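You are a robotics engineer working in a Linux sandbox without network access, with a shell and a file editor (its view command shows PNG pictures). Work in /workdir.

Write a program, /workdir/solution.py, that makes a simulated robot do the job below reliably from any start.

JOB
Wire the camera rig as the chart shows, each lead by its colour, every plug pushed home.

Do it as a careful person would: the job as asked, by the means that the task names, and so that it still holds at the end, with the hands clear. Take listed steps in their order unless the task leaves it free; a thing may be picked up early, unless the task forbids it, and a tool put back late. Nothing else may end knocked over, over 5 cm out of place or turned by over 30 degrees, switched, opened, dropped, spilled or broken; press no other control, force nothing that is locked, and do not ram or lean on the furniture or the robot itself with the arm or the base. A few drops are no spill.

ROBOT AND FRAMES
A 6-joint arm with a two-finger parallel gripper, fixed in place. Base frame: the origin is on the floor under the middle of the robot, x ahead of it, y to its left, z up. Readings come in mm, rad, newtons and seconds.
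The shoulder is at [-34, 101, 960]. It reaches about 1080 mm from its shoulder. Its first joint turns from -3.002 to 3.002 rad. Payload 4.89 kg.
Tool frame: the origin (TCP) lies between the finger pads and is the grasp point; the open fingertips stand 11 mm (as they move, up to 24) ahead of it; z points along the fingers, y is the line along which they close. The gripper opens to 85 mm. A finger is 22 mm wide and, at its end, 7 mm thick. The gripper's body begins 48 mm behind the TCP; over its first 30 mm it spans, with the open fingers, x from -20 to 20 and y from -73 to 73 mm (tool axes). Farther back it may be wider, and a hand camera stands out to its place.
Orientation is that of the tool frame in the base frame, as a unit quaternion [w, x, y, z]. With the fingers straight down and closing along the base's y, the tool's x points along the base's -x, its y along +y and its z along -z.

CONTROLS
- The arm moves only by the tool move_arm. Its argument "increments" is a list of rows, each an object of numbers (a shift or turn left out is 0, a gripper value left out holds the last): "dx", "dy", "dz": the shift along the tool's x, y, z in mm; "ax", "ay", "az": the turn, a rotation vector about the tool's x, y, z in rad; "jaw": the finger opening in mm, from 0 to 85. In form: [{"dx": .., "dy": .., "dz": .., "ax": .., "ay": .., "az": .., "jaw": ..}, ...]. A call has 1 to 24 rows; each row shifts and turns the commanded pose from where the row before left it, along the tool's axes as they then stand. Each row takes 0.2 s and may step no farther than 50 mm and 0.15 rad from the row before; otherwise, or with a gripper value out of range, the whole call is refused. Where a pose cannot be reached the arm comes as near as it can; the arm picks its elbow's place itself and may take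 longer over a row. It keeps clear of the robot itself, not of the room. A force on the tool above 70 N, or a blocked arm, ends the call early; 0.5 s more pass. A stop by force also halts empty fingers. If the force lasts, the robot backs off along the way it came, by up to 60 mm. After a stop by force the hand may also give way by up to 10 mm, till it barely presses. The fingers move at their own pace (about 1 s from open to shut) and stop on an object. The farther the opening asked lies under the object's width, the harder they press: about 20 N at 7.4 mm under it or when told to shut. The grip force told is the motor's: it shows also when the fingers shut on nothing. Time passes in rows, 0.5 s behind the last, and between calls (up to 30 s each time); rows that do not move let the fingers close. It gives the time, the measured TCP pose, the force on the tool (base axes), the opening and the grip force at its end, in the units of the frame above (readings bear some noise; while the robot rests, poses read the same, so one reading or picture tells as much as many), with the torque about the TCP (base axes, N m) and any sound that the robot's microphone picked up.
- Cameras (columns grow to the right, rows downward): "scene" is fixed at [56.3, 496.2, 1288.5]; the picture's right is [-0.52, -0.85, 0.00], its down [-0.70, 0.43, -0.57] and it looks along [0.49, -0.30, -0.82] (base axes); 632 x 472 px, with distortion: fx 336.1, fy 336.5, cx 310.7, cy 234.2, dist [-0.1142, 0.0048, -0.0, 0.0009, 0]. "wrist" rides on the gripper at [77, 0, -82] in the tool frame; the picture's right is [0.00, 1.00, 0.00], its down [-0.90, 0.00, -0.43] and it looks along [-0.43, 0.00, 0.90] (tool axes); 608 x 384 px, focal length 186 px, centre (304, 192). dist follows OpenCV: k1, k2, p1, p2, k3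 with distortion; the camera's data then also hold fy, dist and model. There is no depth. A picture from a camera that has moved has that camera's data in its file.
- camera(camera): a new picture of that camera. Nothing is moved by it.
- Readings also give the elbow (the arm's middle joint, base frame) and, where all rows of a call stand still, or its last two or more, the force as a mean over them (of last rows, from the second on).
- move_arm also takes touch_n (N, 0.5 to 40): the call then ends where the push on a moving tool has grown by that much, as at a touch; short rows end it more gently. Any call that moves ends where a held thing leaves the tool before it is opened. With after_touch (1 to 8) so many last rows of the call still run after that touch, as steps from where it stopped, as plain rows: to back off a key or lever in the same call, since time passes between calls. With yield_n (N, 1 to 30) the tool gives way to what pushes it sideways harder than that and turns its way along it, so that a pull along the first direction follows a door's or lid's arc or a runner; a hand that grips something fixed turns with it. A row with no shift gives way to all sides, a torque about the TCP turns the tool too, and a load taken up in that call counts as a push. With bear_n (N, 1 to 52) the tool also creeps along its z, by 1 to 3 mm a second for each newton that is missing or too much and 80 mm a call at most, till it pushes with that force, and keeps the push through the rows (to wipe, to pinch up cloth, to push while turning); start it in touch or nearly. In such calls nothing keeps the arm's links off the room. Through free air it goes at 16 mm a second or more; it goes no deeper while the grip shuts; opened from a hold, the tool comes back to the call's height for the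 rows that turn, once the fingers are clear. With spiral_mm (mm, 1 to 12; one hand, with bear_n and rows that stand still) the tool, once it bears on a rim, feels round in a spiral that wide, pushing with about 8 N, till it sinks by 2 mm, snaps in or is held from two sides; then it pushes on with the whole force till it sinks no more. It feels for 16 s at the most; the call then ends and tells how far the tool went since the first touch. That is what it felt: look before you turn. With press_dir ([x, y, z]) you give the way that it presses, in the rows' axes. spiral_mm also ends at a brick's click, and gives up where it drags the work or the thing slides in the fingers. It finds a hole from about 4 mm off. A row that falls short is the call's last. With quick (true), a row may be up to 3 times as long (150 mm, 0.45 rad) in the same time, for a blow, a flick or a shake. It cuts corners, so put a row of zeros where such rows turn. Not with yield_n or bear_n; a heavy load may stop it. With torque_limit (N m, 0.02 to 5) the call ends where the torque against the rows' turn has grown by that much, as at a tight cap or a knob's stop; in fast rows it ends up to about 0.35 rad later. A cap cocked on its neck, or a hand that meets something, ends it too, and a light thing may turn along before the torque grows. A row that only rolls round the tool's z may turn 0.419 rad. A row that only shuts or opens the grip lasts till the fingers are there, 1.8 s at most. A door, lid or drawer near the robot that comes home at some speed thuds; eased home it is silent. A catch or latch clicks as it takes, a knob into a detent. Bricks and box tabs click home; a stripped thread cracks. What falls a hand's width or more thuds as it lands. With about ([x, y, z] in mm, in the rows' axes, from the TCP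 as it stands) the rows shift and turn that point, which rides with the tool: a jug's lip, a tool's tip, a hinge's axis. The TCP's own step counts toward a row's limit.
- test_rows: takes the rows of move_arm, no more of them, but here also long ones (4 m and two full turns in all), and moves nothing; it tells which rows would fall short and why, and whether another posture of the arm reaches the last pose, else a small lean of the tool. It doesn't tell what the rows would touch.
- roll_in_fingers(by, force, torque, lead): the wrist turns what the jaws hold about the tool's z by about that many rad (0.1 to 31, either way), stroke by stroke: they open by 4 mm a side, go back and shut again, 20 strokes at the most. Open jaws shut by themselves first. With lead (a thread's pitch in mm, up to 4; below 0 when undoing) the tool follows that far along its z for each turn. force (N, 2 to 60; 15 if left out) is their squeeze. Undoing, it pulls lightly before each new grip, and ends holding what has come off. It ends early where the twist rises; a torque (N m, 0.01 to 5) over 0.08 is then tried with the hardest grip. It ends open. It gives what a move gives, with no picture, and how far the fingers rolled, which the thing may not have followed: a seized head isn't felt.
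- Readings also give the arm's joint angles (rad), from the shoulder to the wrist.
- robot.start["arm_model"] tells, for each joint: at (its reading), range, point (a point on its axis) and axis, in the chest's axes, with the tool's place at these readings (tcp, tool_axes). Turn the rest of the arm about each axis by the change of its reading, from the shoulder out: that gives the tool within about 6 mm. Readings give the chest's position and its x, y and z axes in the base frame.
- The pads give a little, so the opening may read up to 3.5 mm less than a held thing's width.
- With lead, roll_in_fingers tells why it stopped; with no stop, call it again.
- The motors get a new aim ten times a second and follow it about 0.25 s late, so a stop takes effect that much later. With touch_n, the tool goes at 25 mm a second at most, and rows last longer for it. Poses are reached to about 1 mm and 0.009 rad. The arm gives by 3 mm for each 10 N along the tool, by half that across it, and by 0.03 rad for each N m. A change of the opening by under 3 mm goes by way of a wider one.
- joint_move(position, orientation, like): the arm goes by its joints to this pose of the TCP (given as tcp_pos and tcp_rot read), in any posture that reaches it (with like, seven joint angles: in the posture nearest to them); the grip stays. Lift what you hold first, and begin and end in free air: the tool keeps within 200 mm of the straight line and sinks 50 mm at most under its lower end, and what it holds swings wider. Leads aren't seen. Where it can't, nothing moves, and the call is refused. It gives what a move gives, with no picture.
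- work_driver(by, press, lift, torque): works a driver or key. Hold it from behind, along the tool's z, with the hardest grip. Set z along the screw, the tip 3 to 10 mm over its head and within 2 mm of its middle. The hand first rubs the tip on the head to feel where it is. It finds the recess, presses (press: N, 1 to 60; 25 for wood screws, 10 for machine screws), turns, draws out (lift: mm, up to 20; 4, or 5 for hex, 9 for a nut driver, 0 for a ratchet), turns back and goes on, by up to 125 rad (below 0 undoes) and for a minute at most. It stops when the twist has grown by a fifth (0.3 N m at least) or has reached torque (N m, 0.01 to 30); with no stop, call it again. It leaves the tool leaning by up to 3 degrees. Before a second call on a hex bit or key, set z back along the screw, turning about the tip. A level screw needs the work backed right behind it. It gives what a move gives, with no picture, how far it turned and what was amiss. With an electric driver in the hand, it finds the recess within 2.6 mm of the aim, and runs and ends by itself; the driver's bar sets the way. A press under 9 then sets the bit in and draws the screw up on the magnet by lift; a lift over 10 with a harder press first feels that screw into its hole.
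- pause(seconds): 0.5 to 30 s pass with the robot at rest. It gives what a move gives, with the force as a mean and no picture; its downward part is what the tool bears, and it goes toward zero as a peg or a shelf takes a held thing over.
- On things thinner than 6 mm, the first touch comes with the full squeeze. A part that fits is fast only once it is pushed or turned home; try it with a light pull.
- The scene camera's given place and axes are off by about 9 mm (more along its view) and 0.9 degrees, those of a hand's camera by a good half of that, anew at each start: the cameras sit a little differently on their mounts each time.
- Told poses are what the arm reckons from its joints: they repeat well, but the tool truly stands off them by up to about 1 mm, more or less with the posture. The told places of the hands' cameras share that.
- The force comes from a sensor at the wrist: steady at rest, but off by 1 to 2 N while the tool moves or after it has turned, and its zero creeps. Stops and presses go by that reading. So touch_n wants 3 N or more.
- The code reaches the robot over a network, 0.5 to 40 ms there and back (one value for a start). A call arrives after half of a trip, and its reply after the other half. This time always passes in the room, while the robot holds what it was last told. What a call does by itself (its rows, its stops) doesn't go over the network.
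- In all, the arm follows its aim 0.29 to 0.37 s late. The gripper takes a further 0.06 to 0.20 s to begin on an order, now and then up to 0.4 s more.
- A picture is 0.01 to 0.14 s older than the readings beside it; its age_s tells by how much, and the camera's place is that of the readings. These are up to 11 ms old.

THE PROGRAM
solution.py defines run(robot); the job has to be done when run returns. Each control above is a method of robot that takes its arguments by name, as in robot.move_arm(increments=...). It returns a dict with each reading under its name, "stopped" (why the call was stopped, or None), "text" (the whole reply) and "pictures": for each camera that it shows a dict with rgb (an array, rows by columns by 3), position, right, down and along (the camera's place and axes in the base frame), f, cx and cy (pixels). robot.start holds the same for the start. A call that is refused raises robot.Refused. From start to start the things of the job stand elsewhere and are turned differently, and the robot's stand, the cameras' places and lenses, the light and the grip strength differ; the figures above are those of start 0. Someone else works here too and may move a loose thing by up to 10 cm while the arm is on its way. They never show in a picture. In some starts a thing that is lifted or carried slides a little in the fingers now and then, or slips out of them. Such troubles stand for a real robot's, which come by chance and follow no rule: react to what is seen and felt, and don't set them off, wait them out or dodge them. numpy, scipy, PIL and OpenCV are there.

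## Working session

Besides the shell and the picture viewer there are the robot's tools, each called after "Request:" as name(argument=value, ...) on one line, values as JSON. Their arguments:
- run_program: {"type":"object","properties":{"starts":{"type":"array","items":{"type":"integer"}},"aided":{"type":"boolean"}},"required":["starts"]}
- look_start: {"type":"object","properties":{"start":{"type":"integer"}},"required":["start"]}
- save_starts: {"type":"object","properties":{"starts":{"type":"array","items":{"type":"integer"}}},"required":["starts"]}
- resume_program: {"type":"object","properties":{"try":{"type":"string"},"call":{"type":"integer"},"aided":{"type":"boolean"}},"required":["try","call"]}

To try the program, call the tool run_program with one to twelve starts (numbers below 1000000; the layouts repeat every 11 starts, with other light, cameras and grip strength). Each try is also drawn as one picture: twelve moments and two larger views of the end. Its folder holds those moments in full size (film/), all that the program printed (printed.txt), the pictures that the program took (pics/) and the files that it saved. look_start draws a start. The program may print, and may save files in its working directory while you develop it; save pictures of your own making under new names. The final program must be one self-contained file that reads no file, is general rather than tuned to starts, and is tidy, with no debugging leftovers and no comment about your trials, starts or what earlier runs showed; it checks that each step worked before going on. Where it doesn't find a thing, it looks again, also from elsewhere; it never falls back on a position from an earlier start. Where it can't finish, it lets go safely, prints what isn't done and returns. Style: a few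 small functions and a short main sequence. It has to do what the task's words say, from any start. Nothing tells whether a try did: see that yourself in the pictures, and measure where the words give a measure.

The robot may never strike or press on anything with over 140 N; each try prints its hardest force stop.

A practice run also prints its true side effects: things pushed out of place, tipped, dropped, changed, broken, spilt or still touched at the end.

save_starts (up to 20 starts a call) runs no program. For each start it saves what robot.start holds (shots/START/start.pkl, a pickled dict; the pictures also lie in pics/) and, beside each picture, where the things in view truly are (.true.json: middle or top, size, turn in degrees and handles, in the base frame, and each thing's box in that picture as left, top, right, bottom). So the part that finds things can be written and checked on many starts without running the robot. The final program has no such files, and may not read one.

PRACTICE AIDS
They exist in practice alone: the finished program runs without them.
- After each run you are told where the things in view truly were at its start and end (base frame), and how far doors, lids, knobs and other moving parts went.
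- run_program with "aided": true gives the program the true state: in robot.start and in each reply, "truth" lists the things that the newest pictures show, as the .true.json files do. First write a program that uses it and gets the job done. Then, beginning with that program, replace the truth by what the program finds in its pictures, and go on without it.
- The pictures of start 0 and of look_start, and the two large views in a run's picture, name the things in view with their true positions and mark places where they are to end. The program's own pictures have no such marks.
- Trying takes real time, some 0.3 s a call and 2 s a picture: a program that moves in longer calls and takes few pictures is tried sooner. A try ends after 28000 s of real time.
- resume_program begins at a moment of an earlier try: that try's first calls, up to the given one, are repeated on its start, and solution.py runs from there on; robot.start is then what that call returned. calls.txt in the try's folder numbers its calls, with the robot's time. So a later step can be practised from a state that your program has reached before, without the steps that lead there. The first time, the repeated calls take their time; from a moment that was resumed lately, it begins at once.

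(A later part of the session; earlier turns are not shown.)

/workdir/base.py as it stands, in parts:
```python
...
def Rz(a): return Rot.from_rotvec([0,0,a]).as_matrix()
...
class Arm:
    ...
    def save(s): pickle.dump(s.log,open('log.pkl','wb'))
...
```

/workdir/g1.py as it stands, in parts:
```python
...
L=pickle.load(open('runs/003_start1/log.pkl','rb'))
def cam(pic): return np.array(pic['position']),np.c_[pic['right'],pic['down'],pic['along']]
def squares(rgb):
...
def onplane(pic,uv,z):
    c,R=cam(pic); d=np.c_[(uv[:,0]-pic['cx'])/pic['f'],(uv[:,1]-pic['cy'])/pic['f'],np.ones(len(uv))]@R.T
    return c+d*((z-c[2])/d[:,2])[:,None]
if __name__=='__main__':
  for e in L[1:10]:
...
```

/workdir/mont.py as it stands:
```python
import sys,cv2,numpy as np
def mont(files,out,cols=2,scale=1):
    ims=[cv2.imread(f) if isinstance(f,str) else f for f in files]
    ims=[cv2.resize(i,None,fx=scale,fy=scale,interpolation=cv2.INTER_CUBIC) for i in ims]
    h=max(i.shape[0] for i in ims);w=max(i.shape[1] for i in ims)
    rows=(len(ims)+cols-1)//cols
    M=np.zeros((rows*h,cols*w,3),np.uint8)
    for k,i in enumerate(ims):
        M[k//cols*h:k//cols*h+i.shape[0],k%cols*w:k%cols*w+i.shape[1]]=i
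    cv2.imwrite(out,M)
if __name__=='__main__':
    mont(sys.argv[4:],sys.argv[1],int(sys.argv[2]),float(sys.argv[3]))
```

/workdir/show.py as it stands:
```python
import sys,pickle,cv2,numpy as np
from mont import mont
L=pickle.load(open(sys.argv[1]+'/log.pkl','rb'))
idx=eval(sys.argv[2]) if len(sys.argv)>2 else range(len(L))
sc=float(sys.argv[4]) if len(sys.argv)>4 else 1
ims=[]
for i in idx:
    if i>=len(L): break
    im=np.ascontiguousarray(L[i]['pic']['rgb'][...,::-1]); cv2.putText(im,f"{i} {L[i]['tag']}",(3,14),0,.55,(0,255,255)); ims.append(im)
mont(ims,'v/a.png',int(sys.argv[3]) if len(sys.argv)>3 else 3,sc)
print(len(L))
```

View /workdir/v/a.png

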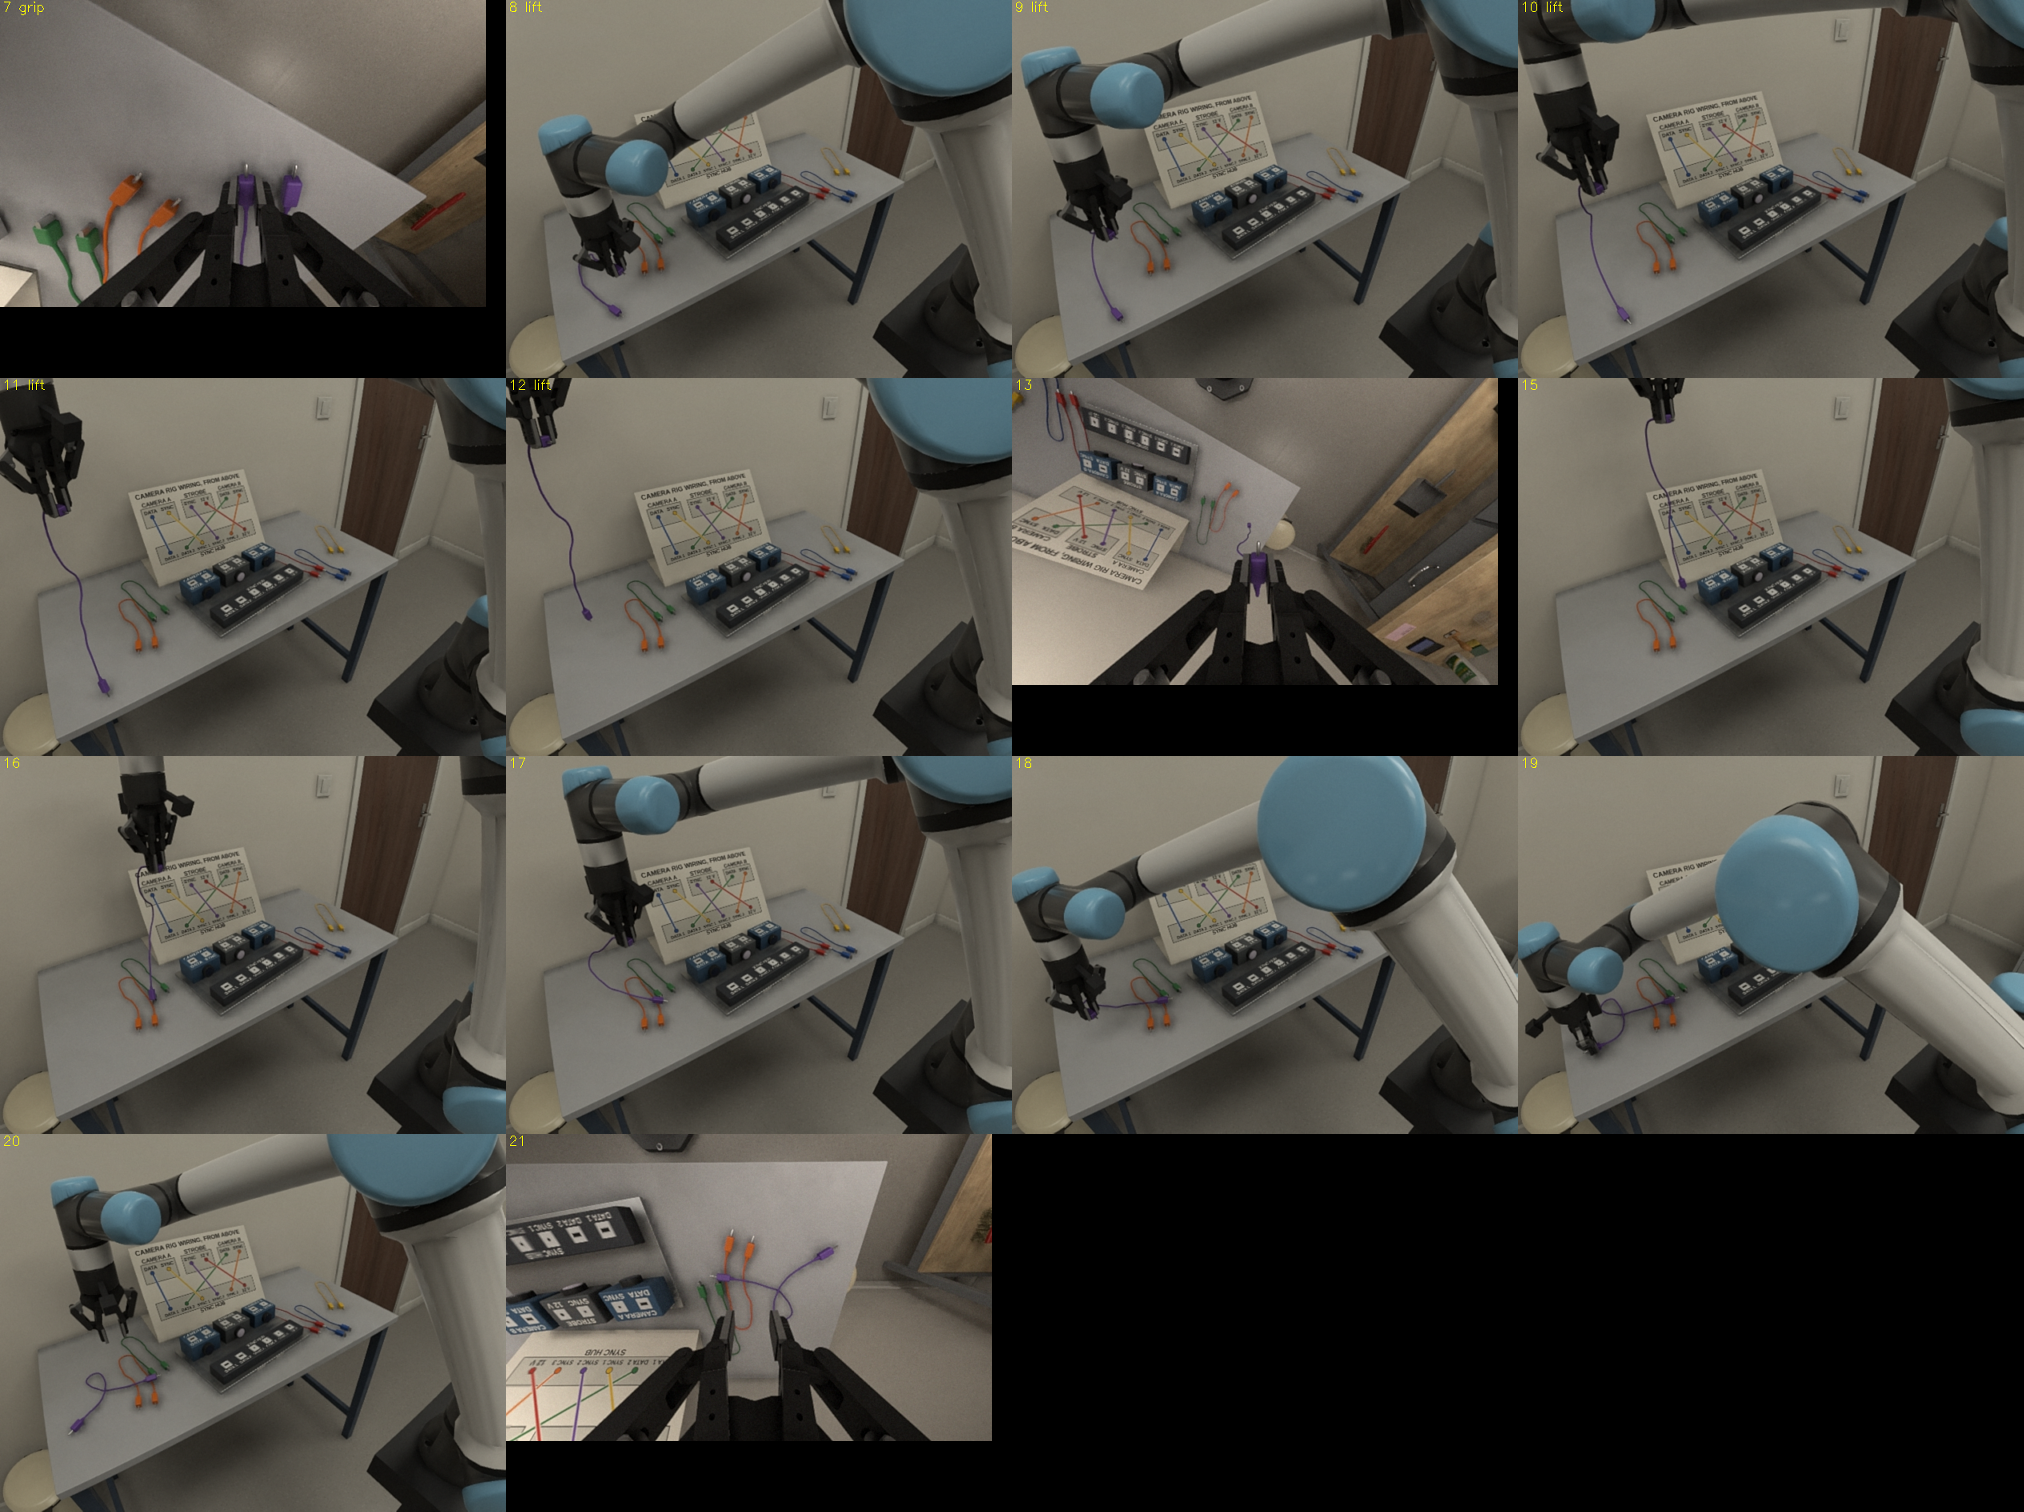

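```bash
cd /workdir; cat > g4.py <<'E'
from g1 import *
L4=pickle.load(open('runs/004_start1/log.pkl','rb'))
M=np.array([[0,y,0] for y in (125,75,25,-25,-75,-125)]+[[130,y,20.3] for y in (142,94,24,-24,-94,-142)],float)
x0=np.r_[np.zeros(6),23.7,0.1422,574,95,780,20.3]
def socks(x):
    m=M.copy(); m[6:,2]=x[11]
    return m@Rz(x[7]).T+x[8:11]
S=socks(x0);yaw=x0[7]
obs=[]
for j,e in enumerate(L4[:6]):
    pic=e['pic']
    for q in squares(pic['rgb']):
        for k in range(12):
            P=onplane(pic,q,S[k,2]); s=np.linalg.norm(P-np.roll(P,1,0),axis=1)
            if np.linalg.norm(P.mean(0)-S[k])<20 and abs(s-23.2).max()<1.7:
                l=(P-P.mean(0))@Rz(yaw); obs.append((pic,k,q,np.sign(l)*[1,1,0],j))
print(len(obs),np.bincount([o[4] for o in obs]))
def res(x,half=.5):
    out=[];S=socks(x)
    for pic,k,q,sg,j in obs:
        c,R=cam(pic); c=c+R@x[:3]; R=R@Rot.from_rotvec(x[3:6]).as_matrix()
        P=S[k]+sg*x[6]/2@Rz(x[7]).T
        d=(P-c)@R
        out.append((d[:,:2]/d[:,2:]*pic['f']+[pic['cx']-half,pic['cy']-half]-q).ravel())
    return np.r_[np.concatenate(out),x[:3]/50,x[3:6]/0.1]
for half in (0,.5):
    r=least_squares(res,x0,loss='soft_l1',f_scale=.5,args=(half,))
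    x=r.x;print(x.round(4),r.fun.std())
f=r.fun[:-6].reshape(-1,4,2)
for j in range(6): print(f[[o[4]==j for o in obs]].mean((0,1)).round(2))
for e in L4[:8]: c,R=cam(e['pic']); print(e['R'].T@(c-e['p']),(e['R'].T@R).round(4).ravel())
print(socks(x).round(1))
np.save('cal1.npy',x)
E
python3 g4.py; python3 show.py runs/004_start1 "range(6)" 3 1
```

```text
59 [ 9 10 11 10  9 10]
[-2.188400e+00 -4.396400e+00 -1.065190e+01 -4.600000e-03 -1.300000e-03
  0.000000e+00  2.371500e+01  1.437000e-01  5.711279e+02  9.278640e+01
  7.843826e+02  2.023360e+01] 0.2086527766427809
[-2.612300e+00 -4.571500e+00 -1.055730e+01 -3.000000e-03 -1.900000e-03
  8.000000e-04  2.371770e+01  1.431000e-01  5.711211e+02  9.278960e+01
  7.843685e+02  2.026450e+01] 0.1954381921396456
[ 0.07 -0.09]
[ 0.05 -0.02]
[-0.06 -0.08]
[-0.04  0.01]
[0.01 0.15]
[-0.02  0.02]
[ 77.73784632  -1.06215368 -81.15367569] [ 8.000e-04 -9.024e-01 -4.310e-01  1.000e+00  1.000e-03 -3.000e-04
  6.000e-04 -4.310e-01  9.024e-01]
[ 77.82478496   0.60129012 -81.38692338] [ 1.000e-03 -9.033e-01 -4.292e-01  1.000e+00  1.100e-03 -1.000e-04
  6.000e-04 -4.293e-01  9.032e-01]
[ 76.47819476  -1.19655572 -81.41396675] [ 1.0000e-04 -9.0250e-01 -4.3080e-01  1.0001e+00 -6.0000e-04  1.3000e-03
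 -1.5000e-03 -4.3090e-01  9.0250e-01]
[ 77.686432    -0.8826166  -81.62707438] [ 2.500e-03 -9.026e-01 -4.304e-01  1.000e+00  3.000e-03 -2.000e-04
  1.500e-03 -4.304e-01  9.026e-01]
[ 77.67531647  -0.77213007 -80.7740616 ] [ 2.000e-04 -9.022e-01 -4.313e-01  1.000e+00  1.000e-04 -1.000e-04
  1.000e-04 -4.313e-01  9.021e-01]
[ 77.5660784   -0.74316549 -81.58431949] [ 8.000e-04 -9.025e-01 -4.306e-01  9.999e-01  6.000e-04  5.000e-04
 -2.000e-04 -4.307e-01  9.025e-01]
[ 77.82290222  -0.32977379 -81.21297396] [ 0.0018 -0.9027 -0.4303  1.      0.0026 -0.0015  0.0025 -0.4302  0.9027]
[ 78.03059935  -0.18595376 -81.25269833] [ 0.000e+00 -9.026e-01 -4.305e-01  9.999e-01  5.000e-04 -1.200e-03
  1.300e-03 -4.305e-01  9.026e-01]
[[553.3 216.5 784.4]
 [560.4 167.  784.4]
 [567.6 117.5 784.4]
 [574.7  68.  784.4]
 [581.8  18.6 784.4]
 [588.9 -30.9 784.4]
 [679.5 251.9 804.6]
 [686.4 204.4 804.6]
 [696.4 135.1 804.6]
 [703.2  87.6 804.6]
 [713.2  18.3 804.6]
 [720.  -29.2 804.6]]
22
```

View /workdir/v/a.png

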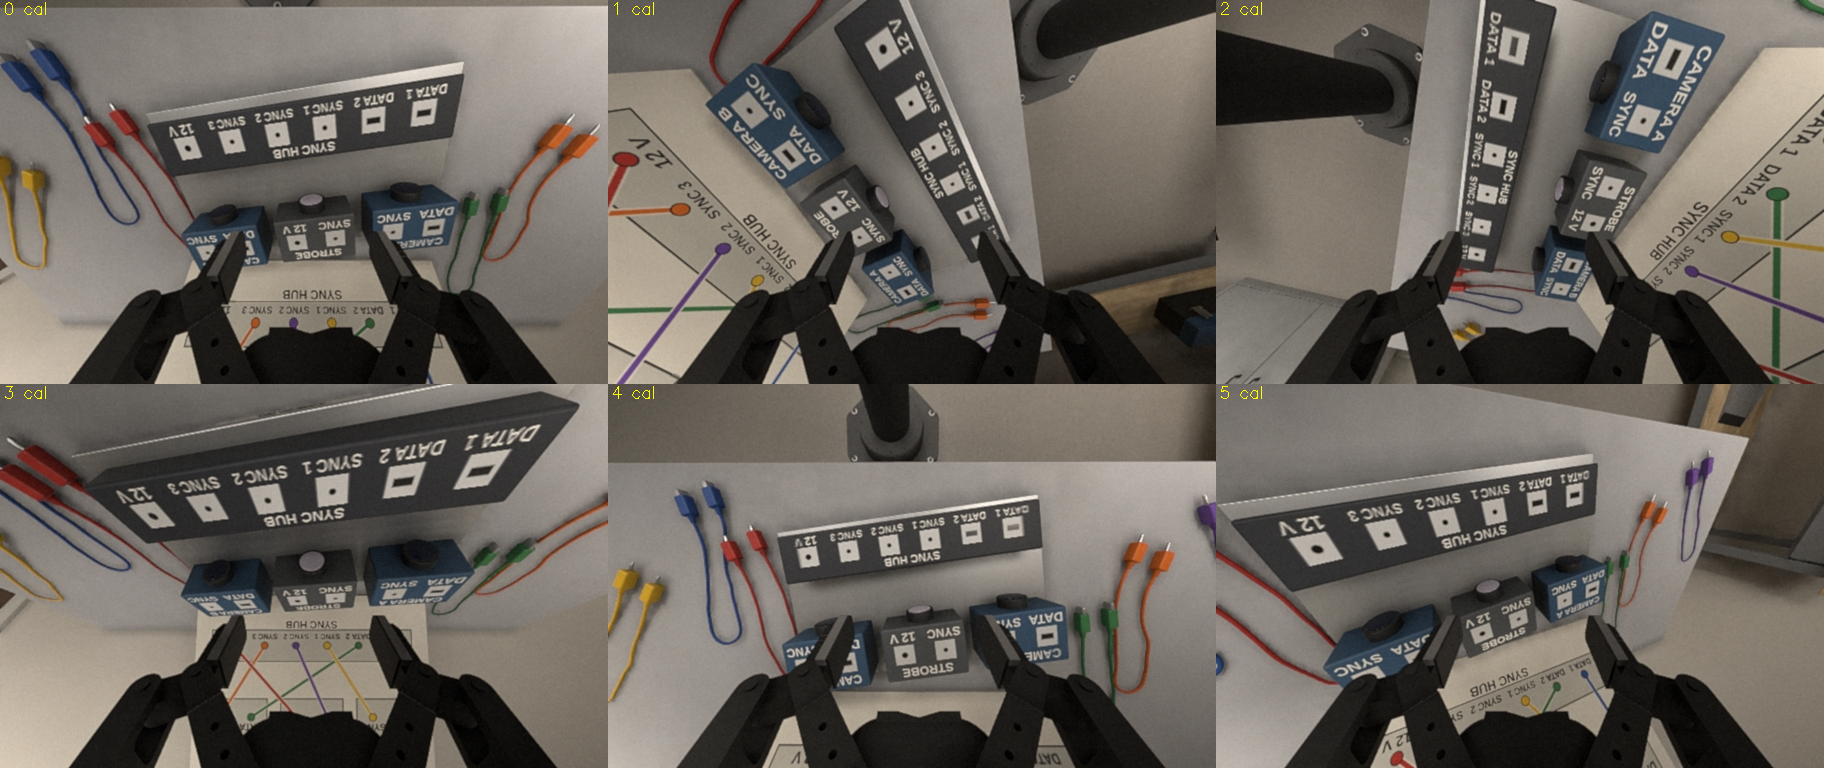

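```bash
cd /workdir; cat > g5.py <<'E'
from g1 import *
x=np.load('cal1.npy')
def ccam(pic):
    c,R=cam(pic); return c+R@x[:3],R@Rot.from_rotvec(x[3:6]).as_matrix()
def patch(pic,P0,ex,ey,w=40,h=18,s=8):
    c,R=ccam(pic)
    U,V=np.meshgrid(np.arange(-w,w,1/s),np.arange(-h,h,1/s))
    d=(np.array(P0)+U[...,None]*ex+V[...,None]*ey-c)@R
    u=(d[...,0]/d[...,2]*pic['f']+pic['cx']-.5).astype(np.float32);v=(d[...,1]/d[...,2]*pic['f']+pic['cy']-.5).astype(np.float32)
    im=cv2.remap(np.ascontiguousarray(pic['rgb'][...,::-1]),u,v,cv2.INTER_CUBIC)
    for k in range(-w,w,5): im[::8 if k%10 else 4,(k+w)*s]=(0,255,255)
    for k in (-7,0,7): im[(k+h)*s,::6]=(0,255,255)
    return im
if __name__=='__main__':
  ims=[]
  for j,P,T in [(14,(580,411),(602,404)),(14,(592,450),(614,443)),(19,(519,-215),(538,-208)),(18,(507,-177),(526,-171)),(19,(578,-158),(600,-151)),(18,(563,-122),(585,-114))]:
    a=np.r_[np.subtract(P,T),0];a=a/np.linalg.norm(a)
    for z in (754,747,740): ims.append(patch(L[j]['pic'],(*P,z),a,np.cross(a,[0,0,1])))
  mont(ims,'v/a.png',3)
  for e in L: print(e['tag'],e['p'],ccam(e['pic'])[0].round())
E
python3 g5.py
```

```text
Traceback (most recent call last):
  File "/workdir/g5.py", line 18, in <module>
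    for z in (754,747,740): ims.append(patch(L[j]['pic'],(*P,z),a,np.cross(a,[0,0,1])))
                                             ~^^^
IndexError: list index out of range
```

View /workdir/v/a.png

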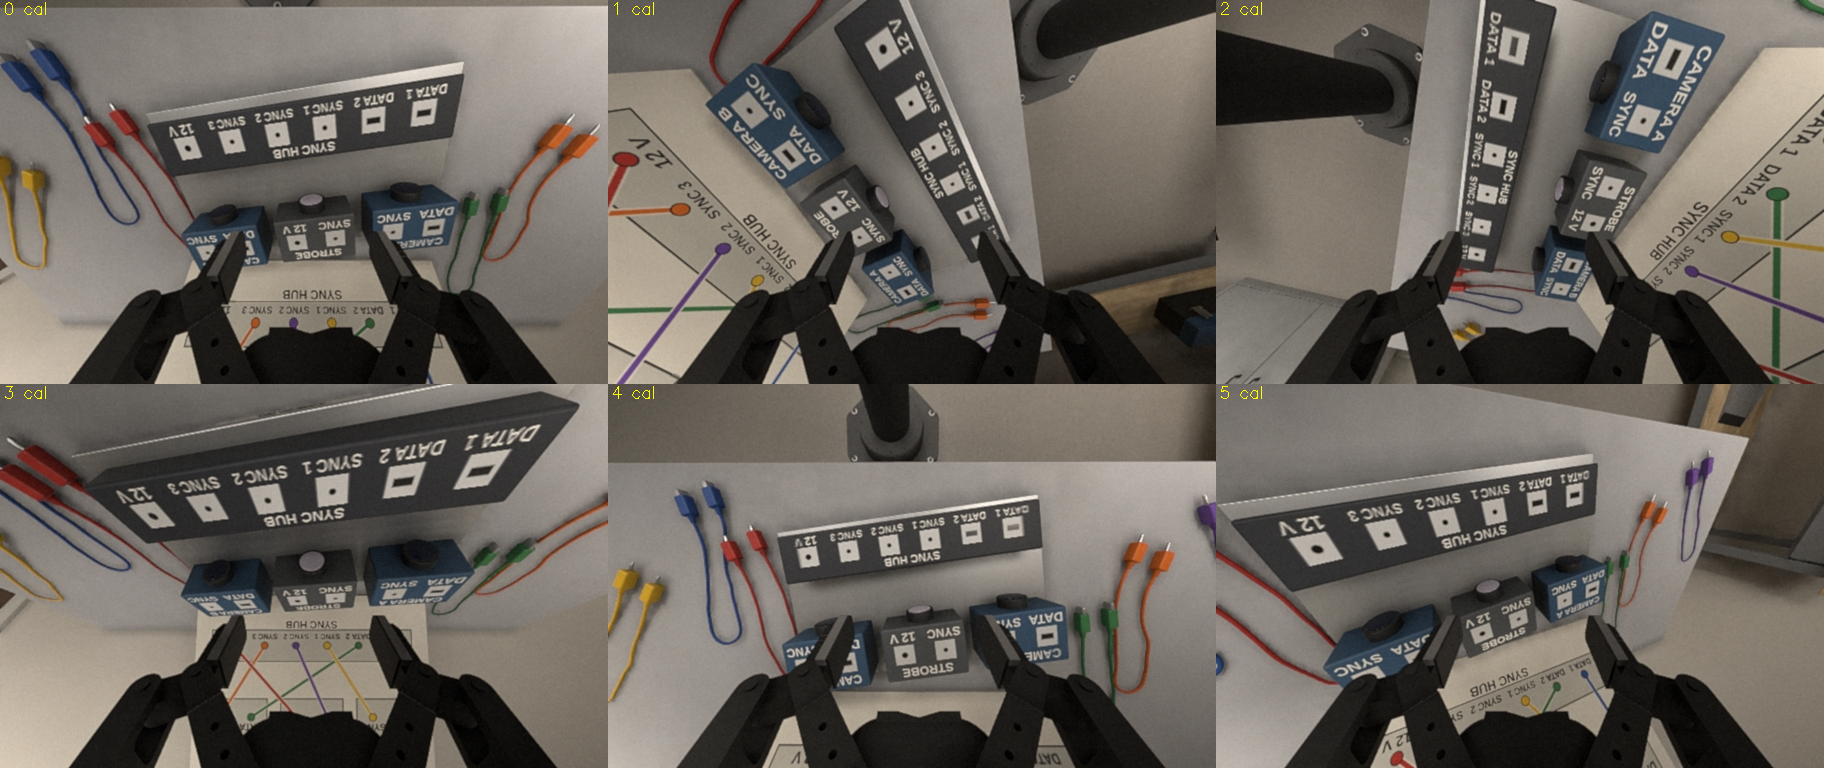

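```bash
cd /workdir; sed -i 's/for j,P,T in \[.*\]:/for j,P,T in [(13,(580,411),(602,404)),(13,(592,450),(614,443)),(18,(519,-215),(538,-208)),(17,(507,-177),(526,-171)),(18,(580,-157),(600,-151)),(17,(565,-120),(585,-114))]:/' g5.py; python3 g5.py
```

```text
 [ 640.1  100.  1049.4] [ 554.   97. 1138.]
rig [600.3 100.1 900.9] [514.  96. 990.]
rig [579.7 179.9 829.3] [494. 177. 919.]
rig [579.8  99.6 830. ] [494.  96. 919.]
rig [579.9  19.8 830.1] [494.  17. 919.]
rig [659.6 181.  860.5] [573. 177. 949.]
rig [660.3  99.5 859.8] [573.  96. 948.]
rig [659.8  20.4 860.3] [574.  17. 949.]
rig [659.8 100.7 960.5] [ 573.   98. 1049.]
chart [599.3  98.7 999.9] [ 481.   94. 1037.]
 [599.3  98.7 999.9] [  55.  500. 1302.]
plug [517.  524.3 790.9] [431. 520. 880.]
plug [585.4 429.4 790.1] [499. 426. 879.]
plug [680.3 365.8 790.4] [594. 363. 880.]
plug [680.  364.8 900.1] [594. 362. 989.]
plug [ 516.6 -196.3  897.4] [ 430. -201.  986.]
plug [ 514.5 -195.8  790.2] [ 428. -199.  879.]
plug [ 570.4 -110.4  789.4] [ 485. -113.  879.]
plug [ 628.  -295.5  790. ] [ 541. -299.  878.]
```

View /workdir/v/a.png

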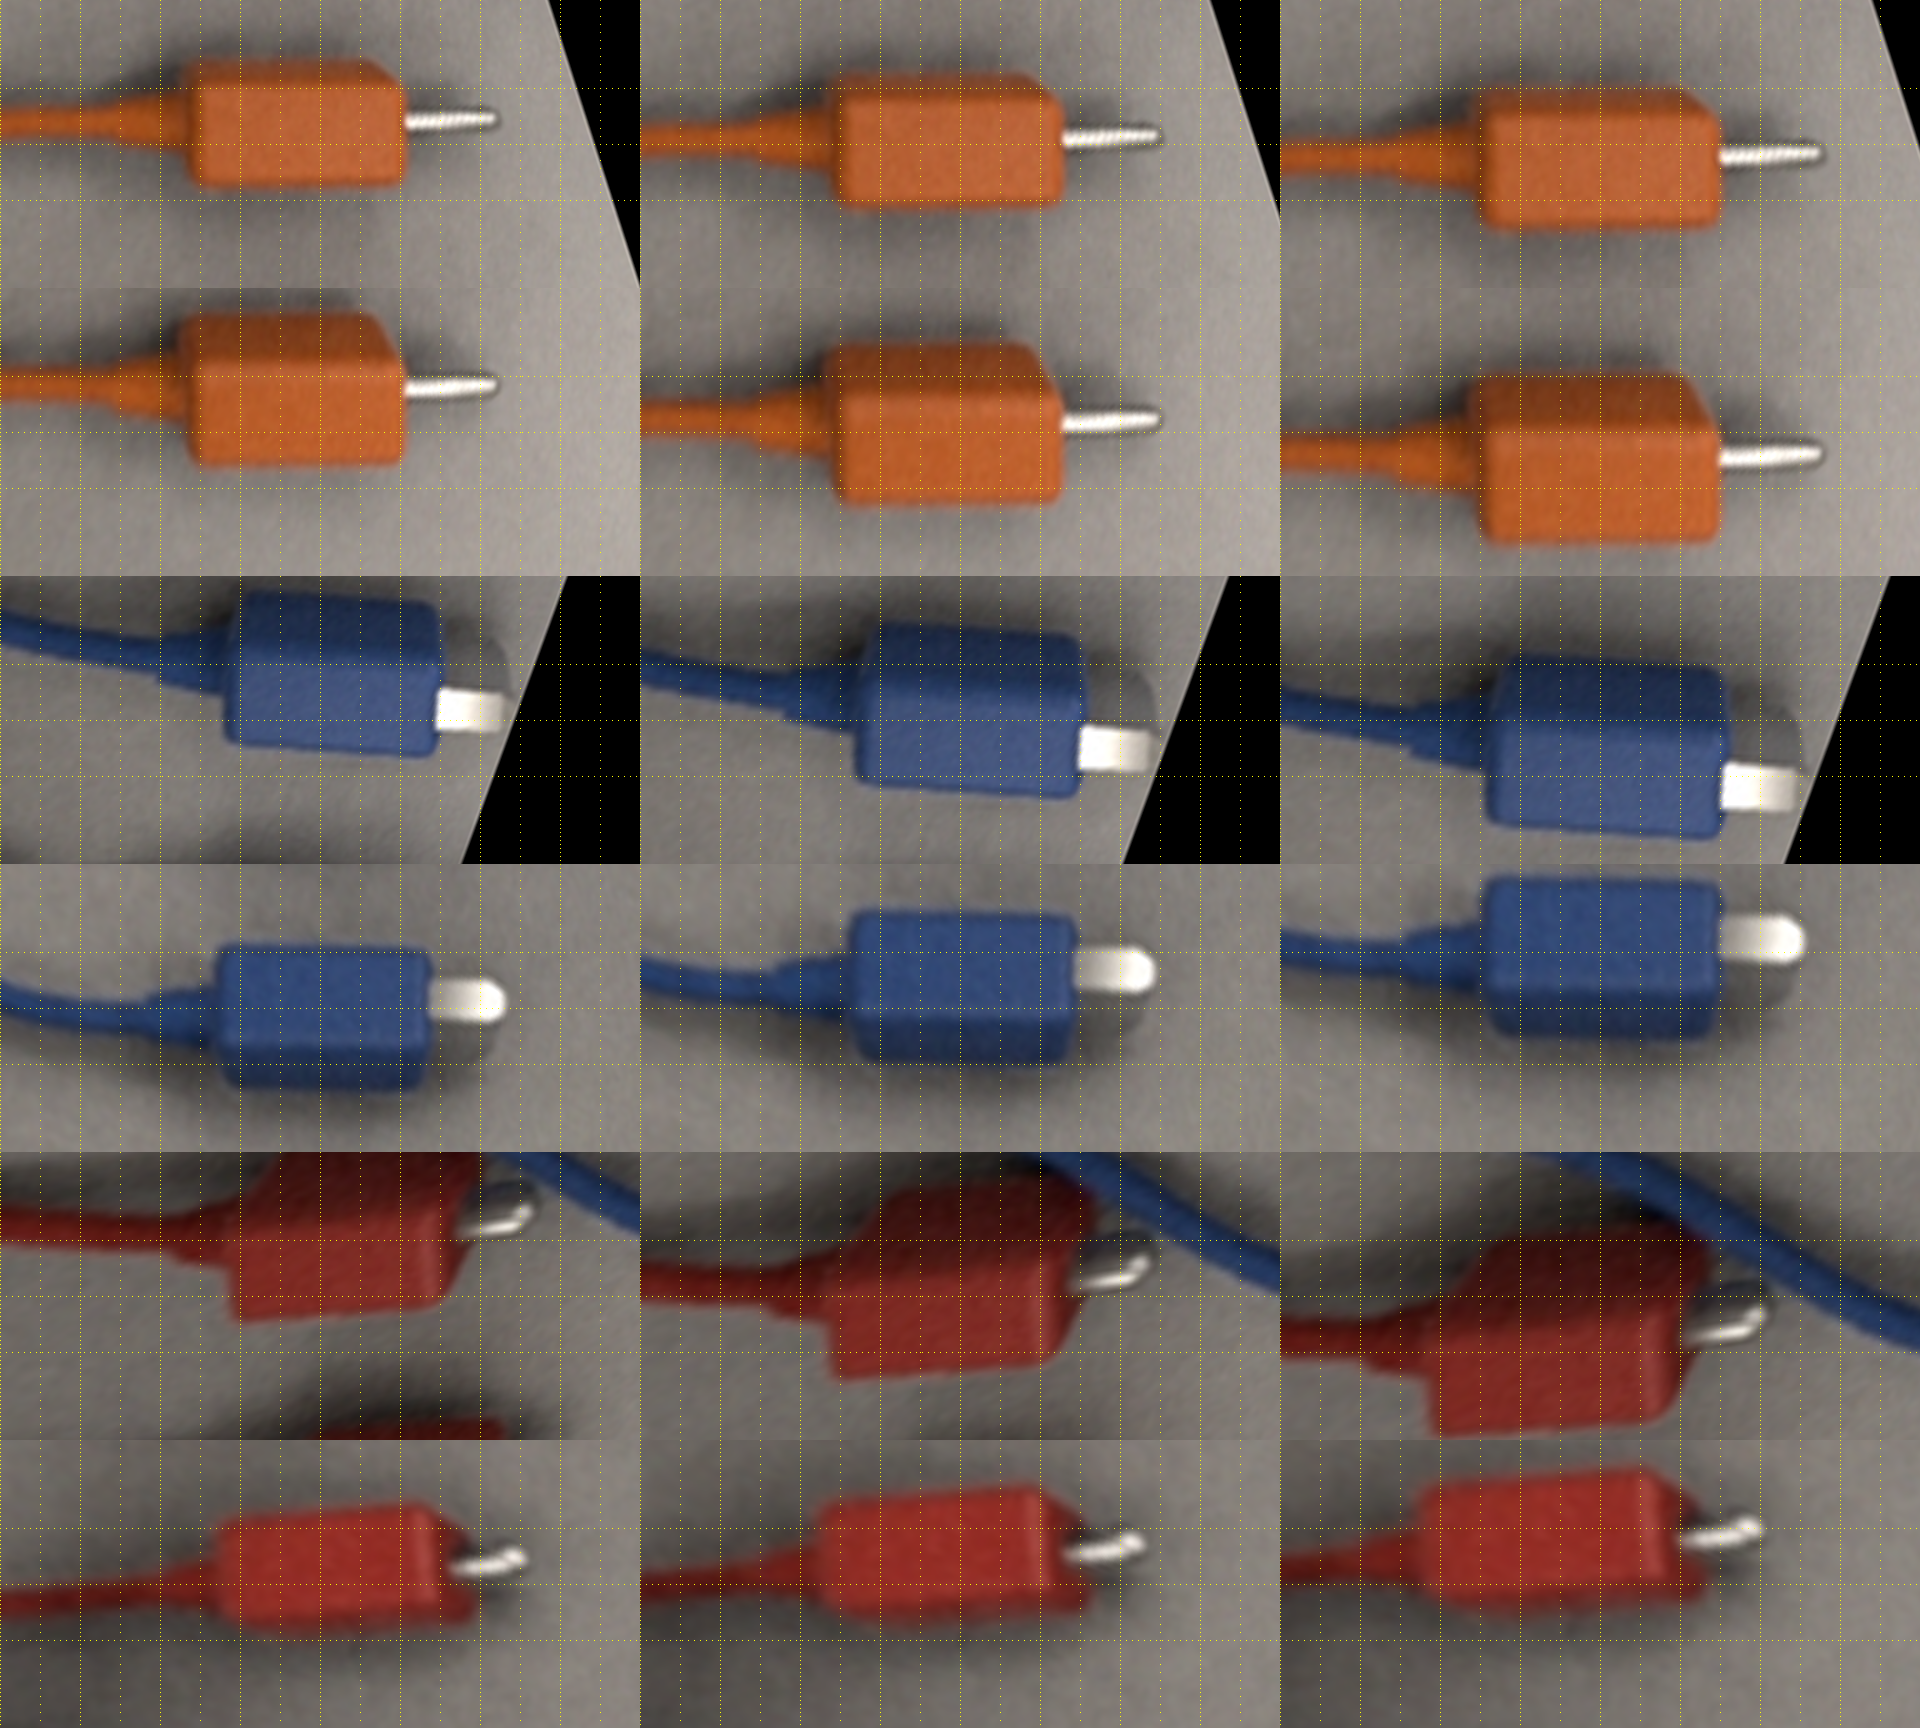

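```bash
cd /workdir; cat > g6.py <<'E'
from g5 import *
L4=pickle.load(open('runs/004_start1/log.pkl','rb'))
def rigview(pic,z,s=2):
    c,R=ccam(pic)
    X,Y=np.meshgrid(np.arange(280,-130,-1/s),np.arange(240,-240,-1/s),indexing='ij')
    P=np.stack([X,Y,0*X],-1)@Rz(x[7]).T+[x[8],x[9],z]
    d=(P-c)@R
    u=(d[...,0]/d[...,2]*pic['f']+pic['cx']-.5).astype(np.float32);v=(d[...,1]/d[...,2]*pic['f']+pic['cy']-.5).astype(np.float32)
    im=cv2.remap(np.ascontiguousarray(pic['rgb'][...,::-1]),u,v,cv2.INTER_CUBIC)
    im=cv2.convertScaleAbs(im,alpha=1.4)
    for k in range(-100,280,50): im[(280-k)*s,::6]=(0,255,255); cv2.putText(im,str(k),(0,(280-k)*s),0,.4,(0,255,255))
    for k in range(-200,240,50): im[::6,(240-k)*s]=(0,255,255); cv2.putText(im,str(k),((240-k)*s,10),0,.4,(0,255,255))
    return im
mont([rigview(L4[0]['pic'],784.4),rigview(L4[4]['pic'],804.6),rigview(L4[2]['pic'],746),rigview(L4[1]['pic'],746)],'v/a.png',2)
# chart points by triangulation
def ray(pic,u,v):
    c,R=ccam(pic); d=R@[(u+.5-pic['cx'])/pic['f'],(v+.5-pic['cy'])/pic['f'],1]; return c,d/np.linalg.norm(d)
def tri(*o):
    A=np.zeros((3,3));b=np.zeros(3)
    for pic,u,v in o:
        c,d=ray(pic,u,v);M=np.eye(3)-np.outer(d,d);A+=M;b+=M@c
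    return np.linalg.solve(A,b).round(0)
p9=L[9]['pic'];p0=L[0]['pic'];p8=L[8]['pic']
print('green low',tri((p9,347,208),(L4[2]['pic'],1778-1216,194),(L4[0]['pic'],370,324)))
print('purple low',tri((p9,296,208),(L4[2]['pic'],1692-1216,271),(L4[1]['pic'],723-608,249)))
print('purple top',tri((p9,322,264),(p0,326,314)))
print('green top',tri((p9,260,264),(p0,252,314)))
print('foot L',tri((p9,401,168),(L4[2]['pic'],1769-1216,48)),'foot R',tri((p9,216,168),(L4[1]['pic'],693-608,69)))
E
python3 g6.py
```

```text
green low [838. 194. 826.]
purple low [839.  81. 825.]
purple top [900. 137. 930.]
green top [905.   1. 928.]
foot L [797. 321. 747.] foot R [789. -98. 750.]
```

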